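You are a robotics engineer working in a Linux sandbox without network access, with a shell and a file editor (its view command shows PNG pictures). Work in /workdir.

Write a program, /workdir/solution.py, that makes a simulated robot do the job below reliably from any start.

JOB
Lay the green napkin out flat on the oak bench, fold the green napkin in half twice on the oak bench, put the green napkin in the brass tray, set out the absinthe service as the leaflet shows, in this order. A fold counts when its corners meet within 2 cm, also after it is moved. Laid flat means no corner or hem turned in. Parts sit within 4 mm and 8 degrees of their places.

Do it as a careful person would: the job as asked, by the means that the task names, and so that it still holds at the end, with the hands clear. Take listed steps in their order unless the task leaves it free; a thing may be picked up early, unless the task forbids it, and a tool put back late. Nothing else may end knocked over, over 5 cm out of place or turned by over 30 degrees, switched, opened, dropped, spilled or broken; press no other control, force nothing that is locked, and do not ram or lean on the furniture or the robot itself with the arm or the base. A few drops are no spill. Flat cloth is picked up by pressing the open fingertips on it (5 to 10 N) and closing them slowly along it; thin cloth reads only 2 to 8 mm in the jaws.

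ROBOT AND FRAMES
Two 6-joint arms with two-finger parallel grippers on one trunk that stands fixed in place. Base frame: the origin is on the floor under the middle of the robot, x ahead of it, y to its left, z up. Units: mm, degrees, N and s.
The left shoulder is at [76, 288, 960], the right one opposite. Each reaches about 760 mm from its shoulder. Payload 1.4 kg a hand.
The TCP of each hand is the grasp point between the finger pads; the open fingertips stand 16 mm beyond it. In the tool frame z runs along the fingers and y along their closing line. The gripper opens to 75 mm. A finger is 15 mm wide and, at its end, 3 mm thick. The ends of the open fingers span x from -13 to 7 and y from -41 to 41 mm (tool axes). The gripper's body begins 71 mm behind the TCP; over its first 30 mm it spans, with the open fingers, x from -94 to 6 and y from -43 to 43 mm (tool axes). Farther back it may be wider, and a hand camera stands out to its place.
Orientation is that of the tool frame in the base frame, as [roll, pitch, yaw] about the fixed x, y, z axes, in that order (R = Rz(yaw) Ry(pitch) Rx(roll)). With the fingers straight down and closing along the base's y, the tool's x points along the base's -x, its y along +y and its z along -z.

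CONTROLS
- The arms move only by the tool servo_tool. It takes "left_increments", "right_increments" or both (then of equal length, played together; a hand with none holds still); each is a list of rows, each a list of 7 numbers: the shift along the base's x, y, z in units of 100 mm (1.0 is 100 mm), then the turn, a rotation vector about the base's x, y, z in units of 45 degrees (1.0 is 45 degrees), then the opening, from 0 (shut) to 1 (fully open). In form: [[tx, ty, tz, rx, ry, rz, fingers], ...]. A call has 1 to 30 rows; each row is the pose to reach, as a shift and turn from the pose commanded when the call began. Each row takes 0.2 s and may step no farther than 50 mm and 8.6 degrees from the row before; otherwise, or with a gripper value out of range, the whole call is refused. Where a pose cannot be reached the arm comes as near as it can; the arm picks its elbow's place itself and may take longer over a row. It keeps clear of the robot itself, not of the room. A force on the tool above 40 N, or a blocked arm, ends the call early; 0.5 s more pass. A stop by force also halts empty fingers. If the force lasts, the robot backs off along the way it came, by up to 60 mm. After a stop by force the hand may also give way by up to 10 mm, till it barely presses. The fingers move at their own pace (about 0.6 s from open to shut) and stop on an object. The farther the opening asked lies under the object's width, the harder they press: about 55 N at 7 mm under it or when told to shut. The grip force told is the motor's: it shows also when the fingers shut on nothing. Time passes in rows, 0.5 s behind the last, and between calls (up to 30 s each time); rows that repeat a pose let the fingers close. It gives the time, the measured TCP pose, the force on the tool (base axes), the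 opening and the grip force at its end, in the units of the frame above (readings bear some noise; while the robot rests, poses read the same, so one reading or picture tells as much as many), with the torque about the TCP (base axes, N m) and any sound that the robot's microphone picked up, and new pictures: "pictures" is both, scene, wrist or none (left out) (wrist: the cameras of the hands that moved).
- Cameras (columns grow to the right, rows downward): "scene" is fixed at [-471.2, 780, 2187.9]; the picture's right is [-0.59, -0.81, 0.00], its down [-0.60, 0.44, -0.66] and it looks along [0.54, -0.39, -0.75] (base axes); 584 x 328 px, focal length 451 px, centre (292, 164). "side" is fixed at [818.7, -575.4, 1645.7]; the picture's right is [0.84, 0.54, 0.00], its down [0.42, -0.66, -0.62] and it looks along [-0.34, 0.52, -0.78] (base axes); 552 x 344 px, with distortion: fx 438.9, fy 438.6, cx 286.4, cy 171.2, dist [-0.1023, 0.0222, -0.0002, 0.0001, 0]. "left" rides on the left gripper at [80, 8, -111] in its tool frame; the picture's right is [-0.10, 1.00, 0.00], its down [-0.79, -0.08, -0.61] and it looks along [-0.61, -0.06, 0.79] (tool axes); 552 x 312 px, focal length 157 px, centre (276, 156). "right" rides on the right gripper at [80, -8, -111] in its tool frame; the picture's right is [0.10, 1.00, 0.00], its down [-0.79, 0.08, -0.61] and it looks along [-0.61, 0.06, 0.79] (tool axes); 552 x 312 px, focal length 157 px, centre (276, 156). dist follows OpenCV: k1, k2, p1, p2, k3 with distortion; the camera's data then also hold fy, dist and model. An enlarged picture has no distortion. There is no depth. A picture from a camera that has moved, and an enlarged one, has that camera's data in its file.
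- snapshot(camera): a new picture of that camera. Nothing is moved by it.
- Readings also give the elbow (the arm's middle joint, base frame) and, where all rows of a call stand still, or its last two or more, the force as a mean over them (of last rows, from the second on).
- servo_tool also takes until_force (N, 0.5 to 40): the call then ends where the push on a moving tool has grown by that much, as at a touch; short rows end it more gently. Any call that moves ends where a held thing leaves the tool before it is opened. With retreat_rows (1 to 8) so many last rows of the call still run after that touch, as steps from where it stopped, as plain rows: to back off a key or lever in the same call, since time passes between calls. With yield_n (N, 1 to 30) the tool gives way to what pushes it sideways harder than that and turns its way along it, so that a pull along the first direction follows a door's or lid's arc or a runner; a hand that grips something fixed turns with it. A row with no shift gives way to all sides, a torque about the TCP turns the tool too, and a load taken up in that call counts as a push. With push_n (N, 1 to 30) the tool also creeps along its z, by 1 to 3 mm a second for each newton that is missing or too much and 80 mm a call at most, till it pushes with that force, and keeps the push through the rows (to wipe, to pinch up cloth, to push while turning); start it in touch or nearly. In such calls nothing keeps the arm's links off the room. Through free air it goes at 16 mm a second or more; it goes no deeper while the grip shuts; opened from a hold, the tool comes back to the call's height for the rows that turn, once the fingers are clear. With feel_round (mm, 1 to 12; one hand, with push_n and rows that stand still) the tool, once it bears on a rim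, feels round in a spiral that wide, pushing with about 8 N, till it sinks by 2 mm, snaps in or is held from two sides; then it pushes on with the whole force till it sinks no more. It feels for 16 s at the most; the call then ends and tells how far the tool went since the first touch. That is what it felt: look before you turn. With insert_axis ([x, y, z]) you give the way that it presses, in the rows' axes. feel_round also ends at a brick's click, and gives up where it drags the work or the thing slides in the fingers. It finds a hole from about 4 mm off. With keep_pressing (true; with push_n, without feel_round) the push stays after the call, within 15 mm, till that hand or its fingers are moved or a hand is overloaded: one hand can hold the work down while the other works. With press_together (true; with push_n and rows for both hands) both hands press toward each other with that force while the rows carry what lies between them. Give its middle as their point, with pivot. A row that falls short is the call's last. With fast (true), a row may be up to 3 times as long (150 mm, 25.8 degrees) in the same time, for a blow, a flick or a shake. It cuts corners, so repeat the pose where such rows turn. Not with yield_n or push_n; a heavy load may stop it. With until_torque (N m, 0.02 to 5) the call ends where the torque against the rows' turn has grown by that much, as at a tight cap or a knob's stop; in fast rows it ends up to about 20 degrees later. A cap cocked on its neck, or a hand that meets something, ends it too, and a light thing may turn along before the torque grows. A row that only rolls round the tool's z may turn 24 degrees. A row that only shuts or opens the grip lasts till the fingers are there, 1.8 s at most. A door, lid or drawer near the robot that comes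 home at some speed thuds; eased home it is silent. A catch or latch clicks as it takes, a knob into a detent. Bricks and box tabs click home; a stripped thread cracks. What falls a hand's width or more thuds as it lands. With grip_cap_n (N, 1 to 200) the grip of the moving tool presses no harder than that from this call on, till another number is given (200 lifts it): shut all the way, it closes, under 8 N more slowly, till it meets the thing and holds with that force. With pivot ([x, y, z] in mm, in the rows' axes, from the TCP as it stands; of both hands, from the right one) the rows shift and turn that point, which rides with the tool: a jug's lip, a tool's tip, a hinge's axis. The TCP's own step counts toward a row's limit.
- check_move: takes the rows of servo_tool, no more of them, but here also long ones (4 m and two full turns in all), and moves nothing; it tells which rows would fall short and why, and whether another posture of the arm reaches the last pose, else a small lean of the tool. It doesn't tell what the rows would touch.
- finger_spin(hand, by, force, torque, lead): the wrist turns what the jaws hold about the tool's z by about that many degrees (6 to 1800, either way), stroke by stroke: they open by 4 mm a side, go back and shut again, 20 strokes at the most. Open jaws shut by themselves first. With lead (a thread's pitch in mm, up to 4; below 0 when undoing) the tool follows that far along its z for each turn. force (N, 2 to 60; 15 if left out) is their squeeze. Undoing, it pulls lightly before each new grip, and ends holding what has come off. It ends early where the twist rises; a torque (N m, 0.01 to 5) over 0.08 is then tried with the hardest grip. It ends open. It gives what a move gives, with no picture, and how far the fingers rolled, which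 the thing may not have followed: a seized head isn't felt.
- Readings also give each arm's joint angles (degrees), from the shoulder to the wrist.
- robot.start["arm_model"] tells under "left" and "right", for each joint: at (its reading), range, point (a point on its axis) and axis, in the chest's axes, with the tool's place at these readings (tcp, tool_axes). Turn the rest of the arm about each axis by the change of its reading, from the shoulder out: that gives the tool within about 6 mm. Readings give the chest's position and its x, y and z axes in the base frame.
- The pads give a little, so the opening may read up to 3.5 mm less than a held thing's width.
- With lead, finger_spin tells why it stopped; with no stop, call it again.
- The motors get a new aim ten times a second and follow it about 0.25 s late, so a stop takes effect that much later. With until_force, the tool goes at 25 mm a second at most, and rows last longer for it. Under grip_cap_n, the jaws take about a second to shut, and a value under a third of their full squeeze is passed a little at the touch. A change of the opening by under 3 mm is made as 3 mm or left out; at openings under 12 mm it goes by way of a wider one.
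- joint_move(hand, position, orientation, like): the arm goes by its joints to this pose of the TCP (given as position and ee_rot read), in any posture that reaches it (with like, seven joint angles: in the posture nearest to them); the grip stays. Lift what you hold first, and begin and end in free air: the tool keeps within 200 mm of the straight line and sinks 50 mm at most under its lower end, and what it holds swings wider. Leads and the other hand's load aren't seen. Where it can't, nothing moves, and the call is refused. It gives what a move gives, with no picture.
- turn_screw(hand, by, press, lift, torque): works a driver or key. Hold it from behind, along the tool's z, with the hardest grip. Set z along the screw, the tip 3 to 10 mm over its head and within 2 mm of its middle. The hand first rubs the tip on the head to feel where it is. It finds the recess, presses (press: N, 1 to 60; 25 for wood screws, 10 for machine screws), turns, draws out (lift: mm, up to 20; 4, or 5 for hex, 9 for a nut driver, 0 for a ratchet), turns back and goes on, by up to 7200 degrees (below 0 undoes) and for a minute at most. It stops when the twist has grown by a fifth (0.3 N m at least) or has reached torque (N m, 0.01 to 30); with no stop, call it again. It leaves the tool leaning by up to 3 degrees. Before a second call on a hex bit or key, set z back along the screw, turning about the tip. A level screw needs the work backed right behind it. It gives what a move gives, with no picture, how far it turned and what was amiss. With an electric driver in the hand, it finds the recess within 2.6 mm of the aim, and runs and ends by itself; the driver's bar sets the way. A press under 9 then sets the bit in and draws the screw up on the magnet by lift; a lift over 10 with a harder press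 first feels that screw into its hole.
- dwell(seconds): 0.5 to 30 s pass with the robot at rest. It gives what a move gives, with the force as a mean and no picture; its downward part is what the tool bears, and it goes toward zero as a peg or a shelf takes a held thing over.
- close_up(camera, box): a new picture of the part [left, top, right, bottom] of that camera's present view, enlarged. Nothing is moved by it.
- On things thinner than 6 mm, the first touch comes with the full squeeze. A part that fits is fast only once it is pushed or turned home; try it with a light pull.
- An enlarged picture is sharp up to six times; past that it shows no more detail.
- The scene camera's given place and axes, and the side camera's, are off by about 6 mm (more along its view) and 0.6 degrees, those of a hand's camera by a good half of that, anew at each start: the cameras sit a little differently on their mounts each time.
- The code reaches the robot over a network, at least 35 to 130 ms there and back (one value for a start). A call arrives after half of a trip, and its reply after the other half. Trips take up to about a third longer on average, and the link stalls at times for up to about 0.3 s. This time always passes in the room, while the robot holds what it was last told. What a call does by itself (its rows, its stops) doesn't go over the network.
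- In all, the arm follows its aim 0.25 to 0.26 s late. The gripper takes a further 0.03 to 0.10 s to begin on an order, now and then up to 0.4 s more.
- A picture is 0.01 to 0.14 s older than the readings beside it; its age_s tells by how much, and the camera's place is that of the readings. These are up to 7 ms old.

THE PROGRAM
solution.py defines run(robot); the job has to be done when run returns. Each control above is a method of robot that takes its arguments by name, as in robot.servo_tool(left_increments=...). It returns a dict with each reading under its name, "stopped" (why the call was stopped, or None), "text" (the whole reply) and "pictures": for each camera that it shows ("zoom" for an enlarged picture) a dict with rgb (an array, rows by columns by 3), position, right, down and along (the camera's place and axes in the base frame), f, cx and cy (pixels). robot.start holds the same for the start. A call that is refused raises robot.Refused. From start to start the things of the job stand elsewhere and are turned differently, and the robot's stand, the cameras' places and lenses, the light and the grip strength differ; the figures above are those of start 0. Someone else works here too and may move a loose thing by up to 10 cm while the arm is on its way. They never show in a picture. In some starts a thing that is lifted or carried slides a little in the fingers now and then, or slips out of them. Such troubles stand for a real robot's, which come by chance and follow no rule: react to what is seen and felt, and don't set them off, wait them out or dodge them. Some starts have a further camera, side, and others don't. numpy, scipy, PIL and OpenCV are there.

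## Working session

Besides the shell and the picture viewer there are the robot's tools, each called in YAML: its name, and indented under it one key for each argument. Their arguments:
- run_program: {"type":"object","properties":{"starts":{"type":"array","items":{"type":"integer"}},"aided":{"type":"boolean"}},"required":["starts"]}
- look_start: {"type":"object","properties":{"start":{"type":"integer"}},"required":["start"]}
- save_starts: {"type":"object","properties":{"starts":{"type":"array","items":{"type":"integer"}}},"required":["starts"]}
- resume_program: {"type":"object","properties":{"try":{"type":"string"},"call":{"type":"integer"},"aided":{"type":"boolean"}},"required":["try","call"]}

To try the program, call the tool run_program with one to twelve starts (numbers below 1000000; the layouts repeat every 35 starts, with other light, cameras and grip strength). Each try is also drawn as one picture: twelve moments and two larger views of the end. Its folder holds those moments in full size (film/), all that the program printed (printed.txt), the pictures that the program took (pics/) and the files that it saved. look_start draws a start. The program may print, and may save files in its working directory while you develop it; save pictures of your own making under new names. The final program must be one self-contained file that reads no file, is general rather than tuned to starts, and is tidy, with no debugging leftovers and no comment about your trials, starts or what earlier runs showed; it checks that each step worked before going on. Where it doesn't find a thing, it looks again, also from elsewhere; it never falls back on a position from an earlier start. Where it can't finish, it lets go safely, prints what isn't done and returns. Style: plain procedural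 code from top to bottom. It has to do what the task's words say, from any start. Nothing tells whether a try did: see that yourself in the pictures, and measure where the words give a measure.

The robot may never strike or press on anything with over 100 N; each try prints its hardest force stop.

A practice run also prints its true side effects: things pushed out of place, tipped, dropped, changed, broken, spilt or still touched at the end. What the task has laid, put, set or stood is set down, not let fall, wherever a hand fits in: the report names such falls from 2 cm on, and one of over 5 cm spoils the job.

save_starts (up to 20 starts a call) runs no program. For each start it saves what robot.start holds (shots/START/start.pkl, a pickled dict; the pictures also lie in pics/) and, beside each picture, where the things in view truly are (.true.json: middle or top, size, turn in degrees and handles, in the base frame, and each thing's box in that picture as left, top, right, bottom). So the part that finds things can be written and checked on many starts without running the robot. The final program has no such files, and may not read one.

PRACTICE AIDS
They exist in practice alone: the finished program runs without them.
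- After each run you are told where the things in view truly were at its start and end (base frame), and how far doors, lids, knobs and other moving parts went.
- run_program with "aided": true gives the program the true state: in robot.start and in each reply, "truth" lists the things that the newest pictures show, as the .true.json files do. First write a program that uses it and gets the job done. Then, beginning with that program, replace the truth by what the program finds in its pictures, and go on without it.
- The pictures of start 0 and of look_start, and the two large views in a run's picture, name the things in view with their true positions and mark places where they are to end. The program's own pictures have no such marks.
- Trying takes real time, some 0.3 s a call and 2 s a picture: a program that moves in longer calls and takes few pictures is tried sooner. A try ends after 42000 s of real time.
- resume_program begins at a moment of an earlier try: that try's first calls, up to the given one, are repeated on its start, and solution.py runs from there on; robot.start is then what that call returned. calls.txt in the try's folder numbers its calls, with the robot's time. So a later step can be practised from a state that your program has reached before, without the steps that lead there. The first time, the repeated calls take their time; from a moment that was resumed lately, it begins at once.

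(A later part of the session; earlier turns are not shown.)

```bash
cd /workdir/dev; ls; wc -l src/*; cat src/30_cloth*
```

```text
__pycache__
ba.py
ba2.py
base.py
both.py
bright.py
chk.py
common.py
devlog.py
e1.py
e2.py
e3.py
e4.py
e5.py
e6.py
e7.py
f2.py
f3.py
fake.py
film.py
fin.sh
final_113.py
fo.py
free.pkl
gv.py
j1.py
jj.py
kk.py
land.pkl
last.py
lib.py
lv.py
m_all.py
m_asm.py
m_c1.py
m_c2.py
m_cap.py
m_cloth.py
m_col.py
m_face.py
m_feet.py
m_h1.py
m_jm.py
m_p1.py
m_p2.py
m_roll.py
m_t1.py
m_t2.py
m_tent.py
m_tmp.py
m_unfold.py
m_x.py
maps.py
mk.sh
mkshapes.py
mos.py
moved.py
off.py
oo.py
ortho.py
ortho2.py
osheet.py
ot.py
ov.py
parts.pkl
plog.py
pp.py
pv.py
pv2.py
pv3.py
pv4.py
queue.txt
shapes.pkl
sheet.py
sp.py
src
src_old10
src_old11
src_old12
src_old13
src_old14
src_old15
src_old16
src_old8
src_old9
sub.py
t1.py
t10.py
t11.py
t12.py
t13.py
t14.py
t15.py
t16.py
t17.py
t18.py
t19.py
t2.py
t20.py
t21.py
t22.py
t23.py
t24.py
t25.py
t26.py
t3.py
t30.py
t31.py
t32.py
t33.py
t34.py
t35.py
t4.py
t40.py
t41.py
t42.py
t43.py
t43b.py
t44.py
t45.py
t46.py
t47.py
t48.py
t49.py
t5.py
t50.py
t6.py
t7.py
t8.py
t9.py
t_cc.py
t_dry.py
t_dry2.py
t_first.py
t_first2.py
t_hems.py
t_hung.py
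t_hung2.py
t_land.py
t_land2.py
t_meet.py
t_meet2.py
t_op.py
t_op2.py
t_pin.py
t_roll.py
t_roll2.py
t_s.py
t_set.py
t_stop.py
t_tail.py
t_tent.py
t_time.py
t_tow.py
t_tuck.py
t_tuck2.py
t_tuck3.py
t_views.py
td.py
tip.py
tr0.pkl
tr1.pkl
tr2.pkl
ts.py
    65 src/00_head.py
   310 src/10_arm.py
   169 src/15_plan.py
   266 src/20_cam.py
    73 src/22_scene.py
   124 src/25_see_cloth.py
   608 src/30_cloth.py
   307 src/35_fold.py
   239 src/40_see_parts.py
   153 src/45_find_parts.py
   379 src/50_parts.py
    70 src/60_run.py
  2763 total


# ---------------------------------------------------------------- handling cloth

def stances(plans):
    """Tool axes for each hand, with level fingertips, and their cost.

    A plan is the place on the bench, the headings allowed for the closing line, the best one first,
    and a place that the hand is to get to later with the turn about the upright that it will have made there.
    """
    options = {hand: ([arm["aim"][1]], np.zeros(1), balls(hand, *arm["aim"])[None]) for hand, arm in ARM.items()}
    for hand, (place, lines, later, spin) in plans.items():
        choices = [(touching(place, axes, 0), axes, abs(lean) / 2 + abs(wrap(line - lines[0], 180)))
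                   for line in lines for quarter in (90, -90) for lean in range(-36, 37, 6)
                   for axes in [pointing(line + quarter, lean)]]
        costs = np.array([cost + strain(hand, *pose, alone=True) + max(0, abs(yaw_of(hand, pose) + spin - heading(later - SHOULDER[hand])) - 105)
                          for *pose, cost in choices])
        best = np.argsort(costs)[:40]
        options[hand] = [choices[k][1] for k in best], costs[best], np.array([balls(hand, *choices[k][:2]) for k in best])
    (one, one_cost, a), (other, other_cost, b) = options.values()
    costs = one_cost[:, None] + other_cost + 3 * np.maximum(0, 32 - room_between(a[:, None], b))
    i, j = np.unravel_index(costs.argmin(), costs.shape)
    return dict(zip(options, (one[i], other[j]))), costs[i, j]


def touching(place, axes, opening):
    """The tool's place at which its fingertips, their middle over `place`, meet the bench."""
    tips = np.array([[x, y, 16] for x in (-9, 5) for y in (-opening / 2, opening / 2)]) @ axes.T
    return at_height(place - tips[tips[:, 2] < tips[:, 2].min() + 4].mean(0) * [1, 1, 0], BENCH - tips[:, 2].min())


def set_down(poses, force, margin=6):
    """Lowers the fingertips from over these poses onto the bench, anew where they land aside, and presses them on it."""
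    aims, astray = {hand: place for hand, (place, _) in poses.items()}, list(poses)
    for _ in range(3):
        glide({hand: (aims[hand] + 15 * Z, poses[hand][1]) for hand in astray}, free=False)
        raise_by(astray, -12, 5, free=False)
        misses = {hand: (tool(hand)[0] - poses[hand][0]) * [1, 1, 0] for hand in astray}
        astray = [hand for hand, miss in misses.items() if abs(miss @ poses[hand][1][:, 1]) > margin]
        if not astray:
            break
        for hand in astray:
            aims[hand] = aims[hand] - 0.7 * misses[hand]
    raise_by(poses, -3, push=-force * Z, free=False)


def work_fingers(ways, opening):
    """Slowly opens or shuts the pressed fingers, while each hand goes its way along the bench. The last 13 mm go in one step."""
    goals = {hand: (ARM[hand]["aim"][0] + way, ARM[hand]["aim"][1]) for hand, way in ways.items()}
    for _ in range(3):
        count = 1 + int(max(abs(ARM[hand]["opening"] - opening) for hand in ways) / 5)
        paths = {hand: [joints(hand, *pose) for pose in line(ARM[hand]["aim"], goals[hand], 35, count)] for hand in ways}
        grips = {hand: np.linspace(ARM[hand]["grip"], opening, count + 1)[1:] for hand in ways}
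        reply = send({hand: orders_for(hand, path) for hand, path in paths.items()},
                     {hand: np.where(grip < 13, 13 * (opening > 0), grip) for hand, grip in grips.items()})
        if not reply["stopped"]:
            break
    for hand in ways:
        ARM[hand]["aim"] = goals[hand]


def ease_off(hands, height):
    raise_by(hands, 2, push=0 * Z, free=False)
    raise_by(hands, height - 2, free=False)


def grip_ruck(hands):
    """Lifts the fingertips off the bench and grips the cloth between them, gently at first, then hard, and notes how thick it is."""
    ease_off(hands, 4)
    for cap in (6, 20, 200):
        for hand in hands:
            ARM[hand]["thickness"] = ARM[hand]["opening"]
        set_fingers(list(hands), 0, grip_cap_n=cap)
    for hand in [hand for hand in hands if ARM[hand]["opening"] > 5 and JOB["reply"][hand + "_gripper_force"] < 35]:
        log('   snap', hand, ARM[hand]['opening'])  #dev
        set_fingers(hand, ARM[hand]["opening"] + 5)
        set_fingers(hand, 0)
    raise_by(hands, 8, free=False)


def pinch(grips, width=50, force=3.5):
    """Pinches up the cloth with one hand or both: the inner finger pins it and the outer one sweeps it up.

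    A grip is the place between the open fingertips and the tool's axes.
    """
    poses = {hand: (touching(place, axes, width), axes) for hand, (place, axes) in grips.items()}
    travel({hand: raised(hand, pose, BENCH + 100) for hand, pose in poses.items()}, grip=width)
    for extra in (0, 3):
        set_down(poses, force + extra)
        work_fingers({hand: ARM[hand]["inner"] * axes[:, 1] * (width - 15) / 2 for hand, (_, axes) in poses.items()}, 15)
        jaws(poses, 'ruck')  #dev
        grip_ruck(poses)
        poses = {hand: pose for hand, pose in poses.items() if not holds(hand)}
        if not poses:
            break
        set_fingers(list(poses), width)
    raise_by(grips, 20, free=False)
    return not poses


def fingertips(hand):
    place, axes = tool(hand)
    return place + axes @ [-2, 0, 16]


def span():
    return length(tool("left")[0] - tool("right")[0])


def holds(hand):
    return 0.5 < ARM[hand]["opening"] < 20 and JOB["reply"][hand + "_gripper_force"] > 1.5


def course(start, stops):
    """The hands' poses on the way through stops, each giving every hand a place and the axes wished for, and the highest cost on it."""
    wished, poses, worst = start, [start], 0
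    for stop in stops:
        count = max(1 + int(max(length(stop[hand][0] - wished[hand][0]) / 80, length(turn_of(stop[hand][1] @ wished[hand][1].T)) / 30)) for hand in stop)
        for wishes in zip(*(line(wished[hand], stop[hand], 0, count) for hand in stop)):
            found, cost = easiest(dict(zip(stop, wishes)), poses[-1])
            poses, worst = poses + [found], max(worst, cost)
        wished = stop
    return poses, worst


def carry(stops, step=30):
    """Takes the hands together through stops, each giving every hand a place and the axes wished for."""
    poses, cost = course({hand: ARM[hand]["aim"] for hand in stops[0]}, stops)
    log('   carry cost', round(cost, 1)) if cost > 10 else None  #dev
    paths = {hand: [] for hand in stops[0]}
    for start, end in zip(poses, poses[1:]):
        count = max(len(line(start[hand], end[hand], step)) for hand in paths)
        for hand in paths:
            paths[hand] += line(start[hand], end[hand], step, count)
    return follow(paths, free=False)


def note_hold(hand, axes, inward):
    """Keeps in mind which finger is on the side of the cloth's body, which lies towards this heading, and how far askew it stands."""
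    ARM[hand]["inner"] = np.sign(axes[:, 1] @ along(inward))
    ARM[hand]["askew"] = wrap(heading(axes[:, 1]) - inward, 180)


def facing(hand, way):
    """Upright axes at which the body of the held cloth lies towards this heading, as far as the wrist turns."""
    return pointing(np.clip(yaw_of(hand) + wrap(way + ARM[hand]["askew"] - 90 * ARM[hand]["inner"] - yaw_of(hand)), -120, 120))


def pair(x, z, apart, way=90):
    """A stop for both hands side by side over the lane, the cloth's body turned so far from straight ahead towards the other hand."""
    return {hand: (np.array([x, JOB["lane"] + side * apart / 2, z]), facing(hand, -side * way)) for hand, side in SIDE.items()}


def stretch(x, z, apart, most=500):
    """Draws the hands apart till the cloth is taut between them. Returns its length there."""
    for apart in np.arange(apart + 25, most + 25, 25):
        carry([pair(x, z, apart, 70)])
        if apart - span() > 10:
            break
    return span()


def inside(corner, least):
    """The first spot on a corner's bisector, at least so far from its tip, at which there is room for a finger."""
    spots, posts = corner["tip"] + np.outer(least + np.arange(0, 90, 5), along(corner["inward"])), np.array(JOB["posts"])
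    free = (spots[:, 0] > max(JOB["front"] + 12, 222)) & ((cdist(spots[:, :2], posts[:, :2]) - posts[:, 2]).min(1) > 20)
    return spots[free.argmax()]


def corner_grips(corners, way, width=50):
    """Grips a little inside these corners, so that their tips are not creased, and their cost. `way` is as for `pair`, where the cloth will be laid."""
    lines = {hand: corner["inward"] + corner["askew"] for hand, corner in corners.items()}
    spots = {hand: inside(corner, width - 25) + width / 2 * along(lines[hand]) for hand, corner in corners.items()}
    axes, cost = stances({hand: (spots[hand], lines[hand] + np.array([0, -10, 10]), np.array([400, JOB["lane"] + 150 * SIDE[hand], 0]),
                                 wrap(-way * SIDE[hand] - corner["inward"])) for hand, corner in corners.items()})
    return {hand: (spots[hand], axes[hand]) for hand in corners}, cost


def take_corners(corners, way=45, width=50):
    """Pinches the cloth at flat corners. Tells whether all are held."""
    grips, cost = corner_grips(corners, way, width)
    log('   take', round(cost), *[desc(h, at_height(p, 751), a) for h, (p, a) in grips.items()])  #dev
    for hand, corner in corners.items():
        note_hold(hand, grips[hand][1], corner["inward"])
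    return cost < 150 and pinch(grips, width)


def open_on_bench(ways, width):
    """From just over the bench: strokes the pinched ridges out flat with the opening fingers, while each hand goes its way."""
    set_fingers(list(ways), 13)
    raise_by(ways, -7, 4, push=-2.5 * Z, free=False)
    work_fingers(ways, width)
    ease_off(ways, 90)


def let_go(places, height=22, width=70):
    """Sets the held cloth down at these places, from this height, and lets go of it."""
    inward = {hand: heading(ARM[hand]["inner"] * ARM[hand]["aim"][1][:, 1]) for hand in places}
    poses = {}
    for hand, place in places.items():
        options = [pointing(inward[hand] - 90 * ARM[hand]["inner"] + spin, lean) for spin in (0, -15, 15, -30, 30) for lean in range(-36, 37, 6)]
        end = at_height(place, BENCH + 16) - width / 2 * along(inward[hand])
        axes = min(options, key=lambda axes: strain(hand, end, axes) + length(turn_of(axes @ ARM[hand]["aim"][1].T)) / 2)
        poses[hand] = touching(place, axes, 0), axes
    glide({hand: (place + height * Z, axes) for hand, (place, axes) in poses.items()}, 20, free=False)
    raise_by(places, 7 - height, 5, free=False)
    open_on_bench({hand: -ARM[hand]["inner"] * axes[:, 1] * width / 2 for hand, (_, axes) in poses.items()}, width)


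def survey(middle, half):
    """Pictures that show each quarter of this square, or each half of a small one, from two sides."""
    views = []
    for hand, side in SIDE.items():
        stand_back(other_hand(hand))
        for ahead in (-1, 1) if half > 170 else (0,):
            views += inspect(hand, square_round(middle + np.array([ahead, side, 0]) * half / 2 * abs(ahead), half * (1 - 0.35 * abs(ahead))), 2, 25, 350)
    return views


# ---------------------------------------------------------------- spreading the napkin

DIAGONALS = (2, 0), (3, 1)


def find_napkin(middle, half):
    """The outline of the napkin in this square or beyond it. What has not been seen of it from two sides is looked at anew."""
    views = survey(middle, half)
    shape = outline(views)
    if shape is None:
        views = survey(np.array([430, JOB["lane"], BENCH]), 280)
        shape = outline(views)
    for _ in range(3):
        unseen = shape[0][shape[1] == UNSEEN] if shape else []
        if len(unseen) < 12:
            break
        spot = unseen[(cdist(unseen, unseen) < 100).sum(1).argmax()]
        hand = "left" if spot[1] > JOB["lane"] - 60 else "right"
        log('   unseen', len(unseen), spot.round())  #dev
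        stand_back(other_hand(hand))
        views += inspect(hand, square_round(spot, 130), 2, 25, 330)
        shape = outline(views)
    if shape is None:
        raise Unfinished("the napkin is not to be seen")
    return shape


def shortfall(shape, tip):
    """How far the outline stays short of this tip, less what a tip that curls up accounts for."""
    distances = length(shape[0] - tip)
    gap = np.median(shape[1][distances < distances.min() + 12])
    return distances.min() - 1.5 * np.clip(gap - 6, 0, 5) * (gap < UNSEEN)


def napkin_end(shape, corner):
    """The end of the nearly open napkin at a corner of its bounds. An end too blunt for a tip is a crease, with so much cloth missing beyond it."""
    points = shape[0]
    nearest, inward = length(points - corner).argmin(), heading(points.mean(0) - corner)
    deep, aside = along(np.array([inward, inward + 90])) @ points[length(points - points[nearest]) < 110].T
    hems = [fit_line(points[(nearest + way * np.arange(70, 170)) % len(points)]) for way in (1, -1)]
    tip = min(crossing(*hems), corner, key=lambda tip: length(points - tip).min())
    missing = length(points - tip).min()
    if np.ptp(aside[deep < deep.min() + 12]) < 43 or shortfall(shape, tip) < 8.5:
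        return dict(corner_at(shape, points[nearest]), missing=0)
    crease = points[length(points - tip) < missing + 3].mean(0)
    inward += np.clip(wrap(heading(crease - tip) - inward), -25, 25) * (missing > 25)
    return dict(tip=crease - 5 * along(inward), inward=inward, fault=BLUNT, sharp=False, askew=0, missing=missing)
< truncated lines 445-537 >
...ef beside(corner, side):
    """A place near a corner, to be pinched like one, that lies off the napkin's diagonal and so far in that only the top layer comes up."""
    return dict(corner, tip=corner["tip"] + 58 * along(corner["inward"] + 45 * side) + 30 * along(corner["inward"]), askew=0)


def take_trailing(hand, corner):
    """Pinches one layer of the napkin at a corner, which is looked at anew if the hand comes up empty. Returns the number of layers and the corner."""
    layers = take_layer(hand, corner) if corner else 0
    if corner and not layers:
        tip = corner["tip"]
        corner = trailing_corner(hand, tip, 110, corner["inward"] + 180, lambda point: length(point - tip) < 110)
        layers = take_layer(hand, corner) if corner else 0
    return layers, corner


def take_heap(shape, side):
    """Takes the crumpled napkin into the left hand by its end towards the heading `side`, by its upper folds alone if that can be."""
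    middle = shape[0].mean(0)
    end = shape[0][np.argmax((shape[0] - middle) @ along(side))]
    inward = heading(middle - end)
    place = end + 30 * along(inward)
    axes = stances({"left": (place, inward + np.array([0, 20, -20]), place, 0)})[0]["left"]
    note_hold("left", axes, inward)
    travel({"left": (touching(place, axes, 50) + 110 * Z, axes)}, grip=50)
    for farther, height in ((0, 15), (12, 12), (4, 7)):
        move("left", *(touching(place + farther * along(inward), axes, 50) + up * Z for up in (55, height)), step=20, grip=50, free=False)
        set_fingers("left", 0, rows=2)
        log('   bite', ARM['left']['opening'], holds('left'))  #dev
        raise_by(["left"], 40)
        if holds("left"):
            return True
    return pinch({"left": (place + 15 * along(inward), axes)}, 60, 4)


def trail_out(foot, path):
    """Takes the left hand over the napkin's foot and on to the left, by a path of ways and heights. Returns the corner that trails, or None."""
    axes = facing("left", -90)
    stand_back("right")
    carry([{"left": (at_height(foot + way * Y, z), turn(-25 * X * (z < 950)) @ axes)} for way, z in path], 25)
    spy('dragged', (400, JOB['lane'] + 50, 780), 290); mark('dragged')  #dev
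    if not holds("left"):
        return None
    return trailing_corner("right", foot + 70 * Y, 140, -90, lambda tip: tip[1] < min(fingertips("left")[1] - 190, 150))


def take_first_corner(shape, side, first):
    """Draws the napkin out with the left hand, till it ends in a corner that the right hand can take. Tells whether it did.

    The left hand takes it beside the corner `first` or another flat one, or else by its end towards the heading `side`.
    A tight heap is first drawn out low, so that its undermost corner stays flat.
    """
    heap = area(shape[0]) < 0.21 * NAPKIN ** 2
    corners = [first] if first else [corner for corner in flat_corners(shape)[:3] if corner["fault"] < 5 and not heap]
    places = [place for way in (1, -1) for corner in corners for place in [beside(corner, way)] if corner_grips({"left": place}, 90)[1] < 60]
    stand_back("right")
    if not (any(take_layer("left", place, 90) == 1 for place in places[:2]) or take_heap(shape, side)):
        return False
    low = shape[0][shape[0][:, 1].argmin()] - 30 * X, ((150, 1000), (340, 890))
    high = np.array([380, min(JOB["lane"] - 140, 0), 0]), ((190, 1000), (140, 1220), (0, 1220), (15, 1165), (145, 1100), (350, 880))
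    for trail in [low] * heap + [high, high]:
        corner = trail_out(*trail)
        if not holds("left"):
            return False
        if corner and (corner["fault"] < 7 or corner["sharp"]) and take_trailing("right", corner)[0] == 1:
            return True
    return take_trailing("right", corner)[0] == 1


def take_second_corner():
    """Stretches the napkin between the hands and lays it down, so that it ends in a corner next to the right hand's. Tells whether the left hand got that."""
    carry([pair(380, 1080, 280)])
    apart = stretch(380, 1080, 280) - 15
    nap(f'taut {apart:.0f}')  #dev
    if not all(map(holds, SIDE)):
        return False
    near = max(JOB["front"] + 80, 255)
    carry([pair(near + way, z, apart) for way, z in ((0, 1080), (10, 1035), (140, 970), (295, 790))], 25)
    set_fingers("left", 60)
    raise_by(["left"], 90)
    spy('triangle', (420, JOB['lane'], 760), 290); mark('triangle')  #dev
    layers, corner = take_trailing("left", trailing_corner("left", (near + 70, JOB["lane"] - 50), 150, 180,
                                                           lambda tip: tip[0] < near + 200 and 170 < length(tip - fingertips("right")) < 350))
    if layers > 1:
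        take_corners({"left": dict(corner, tip=corner["tip"] + 50 * along(corner["inward"]))})
    return all(map(holds, SIDE))


def flat_pairs(shape):
    """Neighbouring corners for the two hands, each pair with the side to which the cloth lies from them and with its fault."""
    corners, pairs = [corner for corner in flat_corners(shape) if corner["fault"] < 6.5], []
    if area(shape[0]) > 0.78 * NAPKIN ** 2:
        corners += [end for end in napkin_ends(shape) if end["sharp"] or length(bounding_corners(shape) - end["tip"]).min() < 50]
    for left, right in ((left, right) for left in corners for right in corners):
        hem = left["tip"] - right["tip"]
        back = np.sign(along(left["inward"])[0])
        if (280 < length(hem) < NAPKIN + 15 and abs(heading(hem) - 90) < 40 and abs(wrap(left["inward"] - heading(hem) + 180 - 45 * back)) < 30
                and abs(wrap(right["inward"] - heading(hem) + 45 * back)) < 30):
            cost = corner_grips({"left": left, "right": right}, 90 - 45 * back)[1]
            pairs += [({"left": left, "right": right}, back, max(left["fault"], right["fault"]) + cost / 25)] if cost < 150 else []
    return pairs


def dragging(hand, spots):
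    """The easiest tool axes for the shut fingertips on and over these spots of the bench, and their cost."""
    out = heading(spots[0] - SHOULDER[hand])
    options = [(pointing(out + spin, lean, out + aside), lean / 2 + abs(spin) / 20)
               for spin in range(-105, 106, 35) for lean in (0, 12, 22, 32, 40, 46) for aside in (0, -35, 35)[:1 + lean]]
    costs = [cost + max(strain(hand, touching(spot, axes, 0) + up * Z, axes, alone=True) for spot in spots for up in (0, 50)) for axes, cost in options]
    return options[np.argmin(costs)][0], min(costs)


def press_on(spots, ways, backs):
    """Comes down from behind these spots of the napkin and presses the shut fingers on them, ready to go their ways. Tells whether the arms can."""
    found = {hand: dragging(hand, [spots[hand], spots[hand] + backs[hand], spots[hand] + ways[hand]]) for hand in SIDE}
    axes = {hand: axes for hand, (axes, _) in found.items()}
    log('   stroke', *[f"{found[h][1]:.0f} {ways[h][:2].round()} " + desc(h, at_height(spots[h], 751), axes[h]) for h in axes])  #dev
    places = {hand: touching(spots[hand], axes[hand], 0) for hand in SIDE}
    if max(cost for _, cost in found.values()) > 90 or clearance({hand: (places[hand] + backs[hand], axes[hand]) for hand in SIDE}) < 0:
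        return False
    travel({hand: (places[hand] + backs[hand] + 60 * Z, axes[hand]) for hand in SIDE}, grip=0)
    glide({hand: (places[hand] + backs[hand] + 12 * Z, axes[hand]) for hand in SIDE}, free=False)
    glide({hand: (places[hand] + 5 * Z, axes[hand]) for hand in SIDE}, 10, free=False)
    raise_by(SIDE, -5, push=-3 * Z, free=False)
    return True


def likely_tip(corner):
    """Where a corner's tip would lie if the cloth were flat, as a guess between its being turned under and its being pleated."""
    return corner["tip"] - corner["missing"] / 2 * along(corner["inward"])


def stroke(corners, goals):
    """Draws two opposite corners or hems of the napkin to their goals, and no farther apart: a hard pull would raise a ridge.

    Tells whether the arms could get at them.
    """
    ways = {hand: (goals[hand] - likely_tip(corners[hand])) * [1, 1, 0] for hand in SIDE}
    backs = {hand: 25 * along(corner["inward"]) for hand, corner in corners.items()}
    if not any(press_on({hand: inside(corner, depth) for hand, corner in corners.items()}, ways, backs) for depth in (20, 45, 70)):
        return False
    way = unit(goals["left"] - goals["right"])
    wanted = length(tool("left")[0] + ways["left"] - tool("right")[0] - ways["right"])
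    shift(ways, 7, free=False)
    lack = np.inf
    while 2 < wanted - span() < 0.45 * lack:
        lack = min(wanted - span(), 25)
        shift({hand: side * lack / 2 * way for hand, side in SIDE.items()}, 4, free=False)
        log('   pulled', round(lack), round(wanted - span()))  #dev
    ease_off(SIDE, 50)
    return True


def square_for(tips, middle):
    """Where the napkin's four corners are to be: as near to these tips as can be with its middle about there."""
    bearings = np.array([-135, -45, 45, 135])
    spin = np.clip(np.mean(wrap(heading((tips - tips.mean(0)).T) - bearings)), -3, 3)
    return np.clip(tips.mean(0), middle - (0, 8, 0), middle + (18, 12, 0)) + (NAPKIN / 2 ** 0.5 - 2) * along(bearings + spin)


def smooth_out(shape, middle):
    """Draws the ridges out of the open napkin and the napkin to about this middle, by its diagonals and its hems. Returns its outline.

    A diagonal is drawn only once if one of its corners is turned in; such a corner looks blunt, or the pull on it narrows the napkin.
    """
    done, spoilt = [], set()
    for count, least in enumerate((0.66, 0.72, 0.76, 0.84, 0.92, 0.96, 0.96)):
        ends = napkin_ends(shape)
        tips = np.array([likely_tip(end) for end in ends])
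        goals = square_for(tips, middle)
        lacks = {pair: NAPKIN * 2 ** 0.5 - length(tips[pair[0]] - tips[pair[1]]) for pair in DIAGONALS}
        log('   lacks', np.round(list(lacks.values())), [int(e['sharp']) for e in ends], [int(e['missing']) for e in ends], length(goals - tips).round())  #dev
        smooth = max(lacks.values()) < min(7 + 2 * count, 13) and sum(lacks.values()) < 12 + 2 * count
        if area(shape[0]) < least * NAPKIN ** 2 or lies_flat(shape) and smooth and length(goals - tips).max() < 20:
            break
        spoilt |= {pair for pair in done[-1:] if done.count(pair) > 1 and lacks.get(pair, 0) > 12 and sum(lacks.values()) > 50}
        whole = [pair for pair in DIAGONALS if pair not in spoilt and all(ends[k]["sharp"] for k in pair)]
        wanting = [pair for pair in DIAGONALS if len(whole) == 2 or lacks[pair] > 12 and pair not in (done[-1:] if pair in whole else done)]
        wanting.sort(key=lambda pair: (pair not in whole, 4 * done[-2:].count(pair) ** 2 - lacks[pair] - length(goals - tips)[list(pair)].max() / 4))
        options = [(pair, {hand: ends[k] for hand, k in zip(SIDE, pair)}, dict(zip(SIDE, goals[list(pair)]))) for pair in wanting]
        hems = dict(zip(SIDE, dents(shape, tips)[2::-2]))
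        if len(whole) == 2 and len(done) % 3 == 2 and max(hem["fault"] for hem in hems.values()) >= BLUNT:
            options.insert(0, (None, hems, {hand: hem["tip"] - hem["fault"] * along(hem["inward"]) for hand, hem in hems.items()}))
        for pair, corners, places in options:
            if stroke(corners, places):
                break
        else:
            break
        corners_(spy('stroked', (420, JOB['lane'], 760), 290)); say(JOB['robot'].truth['green napkin']['lies_open'], end=' ')  #dev
        shape, done = find_napkin(middle, 210), done + [pair]
    return shape


def untuck(hand, corner):
    """Pinches the top layer inside the crease of a corner that is turned under and carries it inward, till the fold behind it pushes the corner open.

    Returns the corner as it is then to be stroked, with the fingers on its crease, and how much farther its tip lies.
    """
    inward, tail = along(corner["inward"]), corner["missing"] + 21
    stand_back(other_hand(hand))
    if not take_corners({hand: dict(corner, tip=corner["tip"] - 5 * inward)}, -SIDE[hand] * corner["inward"]):
        return corner, 0
    low = ARM[hand]["aim"][0] - 32 * Z
    path = (0, max(0.85 * tail, 32)), (0.4 * tail, 0.55 * tail), (tail, 0.4 * tail), (2 * tail + 10, 8), (1.8 * tail, 6)
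    move(hand, *(low + way * inward + height * Z for way, height in path), step=10, free=False)
    set_fingers(hand, 20)
    raise_by([hand], 50, free=False)
    spy('opened', at_height(fingertips(hand), 740), 120); say('untuck', hand[0], int(corner['missing']), end=' ')  #dev
    return dict(corner, tip=at_height(fingertips(hand), BENCH) - 39 * inward, missing=0), tail - 39


def open_corners(shape, middle):
    """Smooths the nearly open napkin out and opens those of its corners that are turned under. Returns its outline."""
    opened = []
    while True:
        shape = smooth_out(shape, middle)
        ends = napkin_ends(shape)
        tucked = [k for k, end in enumerate(ends) if 0 < end["missing"] < 90 and opened.count(k) < 2]
        if not tucked or len(opened) > 3 or area(shape[0]) < 0.8 * NAPKIN ** 2:
            return shape
        k = min(tucked, key=opened.count)
        pair, goals = DIAGONALS[k % 2], square_for(np.array([likely_tip(end) for end in ends]), middle)
        JOB['shape'] = shape; mark('tucked')  #dev
        ends[k], beyond = untuck("left" if k > 1 else "right", ends[k])
        goals[k] += beyond * along(ends[k]["inward"])
        stroke({hand: ends[j] for hand, j in zip(SIDE, pair)}, dict(zip(SIDE, goals[list(pair)])))
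        corners_(spy('untucked', (420, JOB['lane'], 760), 290))  #dev
        shape, opened = find_napkin(middle, 210), opened + [k]


def spread_napkin(shape, first=None):
    """Lays the napkin of this outline out flat in the lane, by the corner `first` if one is given. Returns its outline then."""
    middle, used = np.array([max(JOB["front"] + 215, 430), JOB["lane"], BENCH]), []
    for side in (60, 90, 40, 110, 60, 90, 40, 110, None):
        shape = open_corners(shape, middle)
        if lies_flat(shape):
            return shape
        if time.time() - T0 > JOB['limit']: side = None  #dev
        if side is None:
            raise Unfinished("the napkin does not lie flat")
        corners, back, _ = min(flat_pairs(shape), key=lambda option: option[2] + 3 * used.count(option[1]), default=(None, 1, 0))
        if area(shape[0]) < 0.56 * NAPKIN ** 2 and (first or len(used) > 1):
            corners, back = None, 1
        used = used + [back] if corners else [1]
        log('== pass', side, 'pair' if corners else 'heap', back, _)  #dev
        if take_corners(corners, 90 - 45 * back) if corners else take_first_corner(shape, side, first) and take_second_corner():
            lay_out(back)
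        else:
            put_down()
        t = spy('free', (420, JOB['lane'], 760), 290); corners_(t); mark('free'); say('pair' if corners else 'heap', back, JOB['robot'].truth['green napkin']['lies_open'], end=' ')  #dev
        shape, first = find_napkin(middle, 220), None
```

```bash
cd /workdir/dev; sed -n 232,345p src/30_cloth.py; cat t_tail.py; python3 t_tail.py 126
```

```text
    for _ in range(3):
        unseen = shape[0][shape[1] == UNSEEN] if shape else []
        if len(unseen) < 12:
            break
        spot = unseen[(cdist(unseen, unseen) < 100).sum(1).argmax()]
        hand = "left" if spot[1] > JOB["lane"] - 60 else "right"
        log('   unseen', len(unseen), spot.round())  #dev
        stand_back(other_hand(hand))
        views += inspect(hand, square_round(spot, 130), 2, 25, 330)
        shape = outline(views)
    if shape is None:
        raise Unfinished("the napkin is not to be seen")
    return shape


def shortfall(shape, tip):
    """How far the outline stays short of this tip, less what a tip that curls up accounts for."""
    distances = length(shape[0] - tip)
    gap = np.median(shape[1][distances < distances.min() + 12])
    return distances.min() - 1.5 * np.clip(gap - 6, 0, 5) * (gap < UNSEEN)


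def napkin_end(shape, corner):
    """The end of the nearly open napkin at a corner of its bounds. An end too blunt for a tip is a crease, with so much cloth missing beyond it."""
    points = shape[0]
    nearest, inward = length(points - corner).argmin(), heading(points.mean(0) - corner)
    deep, aside = along(np.array([inward, inward + 90])) @ points[length(points - points[nearest]) < 110].T
    hems = [fit_line(points[(nearest + way * np.arange(70, 170)) % len(points)]) for way in (1, -1)]
    tip = min(crossing(*hems), corner, key=lambda tip: length(points - tip).min())
    missing = length(points - tip).min()
    if np.ptp(aside[deep < deep.min() + 12]) < 43 or shortfall(shape, tip) < 8.5:
        return dict(corner_at(shape, points[nearest]), missing=0)
    crease = points[length(points - tip) < missing + 3].mean(0)
    inward += np.clip(wrap(heading(crease - tip) - inward), -25, 25) * (missing > 25)
    return dict(tip=crease - 5 * along(inward), inward=inward, fault=BLUNT, sharp=False, askew=0, missing=missing)


def napkin_ends(shape):
    """The four corners of the nearly open napkin: near right, far right, far left, near left."""
    corners = bounding_corners(shape)
    return [napkin_end(shape, corner) for corner in np.roll(corners, -np.argmin(corners @ [1, 1, 0]), 0)]


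def dents(shape, tips):
    """For each hem between these corners: a spot just inside the deepest dent of its outline, the heading inward, and the dent's depth."""
    found = []
    for start, end in zip(tips, np.roll(tips, -1, 0)):
        inward = np.cross(Z, unit(end - start))
        hem = shape[0][length(shape[0] - (start + end) / 2) < NAPKIN / 3]
        depths = np.r_[(hem - start) @ inward, 0]
        found.append(dict(tip=np.r_[hem, [(start + end) / 2]][depths.argmax()] + 15 * inward, inward=heading(inward), fault=depths.max(), missing=0))
    return found


def lies_flat(shape):
    """Tells whether this outline is that of the whole napkin, with no corner or hem turned in."""
    tips = four_corners(shape)
    short, sides = np.array([shortfall(shape, tip) for tip in tips]), length(tips - np.roll(tips, 1, 0))
    log('   flat?', round(area(shape[0]) / NAPKIN ** 2, 3), tips[:, :2].round().tolist(), short.round(), sides.round(), [round(c['fault']) for c in dents(shape, tips)])  #dev
    return (area(shape[0]) > 0.94 * NAPKIN ** 2 and short.max() < 11 and abs(sides - NAPKIN).max() < 14
            and max(dent["fault"] for dent in dents(shape, tips)) < 11 and not any(end["missing"] for end in napkin_ends(shape)))


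def put_down():
    """Lays what the hands hold of the napkin down along the lane and lets go of it."""
    hands = [hand for hand in SIDE if holds(hand) and ARM[hand]["aim"][0][2] > 830]
    for hand in SIDE.keys() - hands:
        set_fingers(hand, 60)
        raise_by([hand], max(1, 880 - ARM[hand]["aim"][0][2]))
        stand_back(hand)
    if hands:
        stops = [pair(x, z, min(span(), 300) if len(hands) == 2 else 100) for x, z in ((330, 1000), (540, 790))]
        carry([{hand: stop[hand] for hand in hands} for stop in stops])
        set_fingers(hands, 60)
        raise_by(hands, 70)


def lay_out(back):
    """Stretches the napkin between two neighbouring corners and lays it out, trailing to the far side (`back` 1) or the near one (-1).

    Its hem meets the bench at a shallow slope, so that it is swept out and not tucked under; so do the held corners, the other way.
    """
    carry([pair(400, 1000, 240, 70), pair(400, 1130, 240, 70)])
    apart = stretch(400, 1130, 230) - 6
    spy(f'taut {apart:.0f}', (400, JOB['lane'], 900), 330)  #dev
    if not all(map(holds, SIDE)):
        return put_down()
    start = np.clip(JOB["front"] + 455, 640, 655) if back > 0 else max(JOB["front"] + 20, 215)
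    carry([pair(start - back * way, z, apart - narrow, 90 - back * spin) for way, z, narrow, spin in
           ((0, 1110, 0, 20), (15, 1075, 0, 20), (115, 1032, 0, 25), (310, 815, 0, 45), (264, 768, 50, 45),
            (258, 756, 54, 45), (318, 756, 0, 45))], 20)
    spy('swept', (420, JOB['lane'], 760), 290)  #dev
    let_go({hand: ARM[hand]["aim"][0] for hand in SIDE}, 8)


def trailing_corner(hand, middle, half, way, fits):
    """The corner of the napkin that this hand sees round there and whose tip fits, else its end that way; None if there is neither.

    The right hand is to pinch it along the furrows that run to the left hand.
    """
    views, corner = [], None
    for count in (3, 2):
        views += inspect(hand, square_round(middle, half), count)
        shape = outline(views)
        ends = [point for point in shape[0] if fits(point)] if shape else []
        if not ends:
            half += 70
            continue
        log('   corners', [(c['tip'][:2].round().tolist(), round(c['inward']), round(float(c['fault']), 1)) for c in flat_corners(shape)[:4]])  #dev
        corner = next((corner for corner in flat_corners(shape) if corner["fault"] < 7 and fits(corner["tip"])), corner_at(shape, farthest(np.array(ends), way)))
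        if corner["fault"] < 6:
            break
        middle, half = corner["tip"] + 30 * along(corner["inward"]), 90
    return dict(corner, askew=np.clip(wrap(96 - corner["inward"]), -30, 30)) if corner and hand == "right" else corner
import sys,glob,pickle,re,numpy as np
from lib import *
for d in sorted(sum((glob.glob(f'/workdir/runs/{a}_*') for a in sys.argv[1:]),[])):
    T=open(d+'/dev.txt').read().split('\n'); L=pickle.load(open(d+'/log.pkl','rb')); ARM.update(L['arm'])
    for i,l in enumerate(T):
        if not l.startswith('swept'): continue
        def get(l):
            n=int(re.search(r'#(\d+)',l)[1]); c=np.array(eval(l[l.index('[['):l.index(']]')+2]),float); r=L['log'][n-1][2]
            k=n
            while 'left_joint angles' not in L['log'][k][2]: k-=1
            r=L['log'][k][2]; f={}
            for h in SIDE: q=read_joints(h,r); p,R=forward(h,q+ARM[h]['offset']+slack(h,q,0*q)); f[h]=p+R@[-2,0,16]
            return c,f
        ct,ft=get([x for x in T[:i] if x.startswith('taut')][-1]); cs,fs=get(l); cf,_=get([x for x in T[i:] if x.startswith('free')][0])
        lk=[x for x in T[i:] if 'lacks' in x][:3]; s=''
        for h in SIDE:
            k=length(ct-ft[h]).argmin(); out=unit(np.array([np.sign(fs[h][0]-450),SIDE[h],0]))
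            s+=f" {h[0]} hang {ft[h][2]-ct[k,2]:3.0f} out {(cs[k]-fs[h])@out:4.0f} z{cs[k,2]-736:3.0f} fz{fs[h][2]-735:3.0f} then {(cf[k]-cs[k])@out:4.0f} z{cf[k,2]-736:3.0f} |"
        print(d[-12:-9],d[-3:],s,[x.split('] [')[2].replace(', ',',') for x in lk])
126 468  l hang  26 out   17 z  1 fz  6 then   83 z 17 | r hang  32 out   21 z 17 fz  7 then   47 z  0 | ['0,0,0,23', '0,0,0,0', '0,0,0,0']
126 469  l hang  22 out   12 z  2 fz  8 then   51 z  6 | r hang  50 out   43 z  0 fz  8 then   58 z  0 | ['0,0,0,0', '0,0,26,0', '0,0,23,0']
126 470  l hang  20 out   16 z  2 fz  6 then   75 z  0 | r hang  46 out   37 z  0 fz  6 then   59 z  0 | ['0,0,0,0', '0,0,0,18', '0,0,0,0']
126 471  l hang   6 out  -11 z  1 fz  6 then   24 z  0 | r hang  32 out   19 z  6 fz 12 then   67 z  2 | ['21,0,0,18', '0,0,0,0', '0,0,0,0']
126 472  l hang  22 out  -26 z  4 fz  4 then   71 z  2 | r hang  25 out   23 z 10 fz  7 then   50 z  3 | ['0,0,58,0', '0,0,56,0', '0,0,56,0']
126 473  l hang  10 out    5 z  5 fz 10 then   88 z  0 | r hang  28 out   -2 z 15 fz 11 then   -8 z 10 | ['29,0,0,0', '30,0,0,0', '54,0,0,0']
126 474  l hang  13 out   17 z  8 fz  6 then   60 z  7 | r hang  31 out   20 z 10 fz 10 then   62 z  0 | ['13,0,0,0', '0,0,0,0', '0,0,0,0']
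126 484  l hang  10 out    7 z  1 fz  5 then   -1 z  1 | r hang  34 out    9 z 14 fz 12 then   64 z  0 | ['34,0,0,0', '0,0,0,0', '0,14,0,0']
126 484  l hang  32 out   43 z  0 fz  5 then   57 z  0 | r hang  39 out   25 z 16 fz  7 then   68 z  0 | ['0,14,0,0', '0,0,0,0', '0,0,0,0']
126 484  l hang  31 out -138 z 72 fz360 then   -5 z  0 | r hang  31 out   -7 z331 fz362 then    8 z  1 | ['0,25,29,42']
126 485  l hang  23 out   39 z 15 fz  5 then   78 z  7 | r hang  54 out   26 z  4 fz  7 then   57 z  0 | ['0,0,0,0', '0,0,0,0', '0,0,0,0']
126 487  l hang  15 out   33 z 15 fz  7 then   35 z  0 | r hang  32 out   18 z 10 fz 17 then   49 z  0 | ['0,0,0,0', '0,0,0,0', '0,23,61,36']
126 488  l hang  24 out   21 z 23 fz  8 then   83 z 11 | r hang  31 out    4 z 13 fz 15 then   64 z  0 | ['0,0,0,0', '0,0,0,0', '0,0,0,0']
126 488  l hang   4 out   23 z 13 fz  7 then   51 z  8 | r hang   5 out   16 z 17 fz  8 then   59 z  0 | ['0,0,0,0', '32,0,0,0', '42,0,0,0']
126 489  l hang  27 out   30 z  4 fz  4 then   54 z  0 | r hang  35 out   32 z 17 fz 10 then   59 z  0 | ['25,0,0,0', '0,0,0,0', '0,0,0,0']
```

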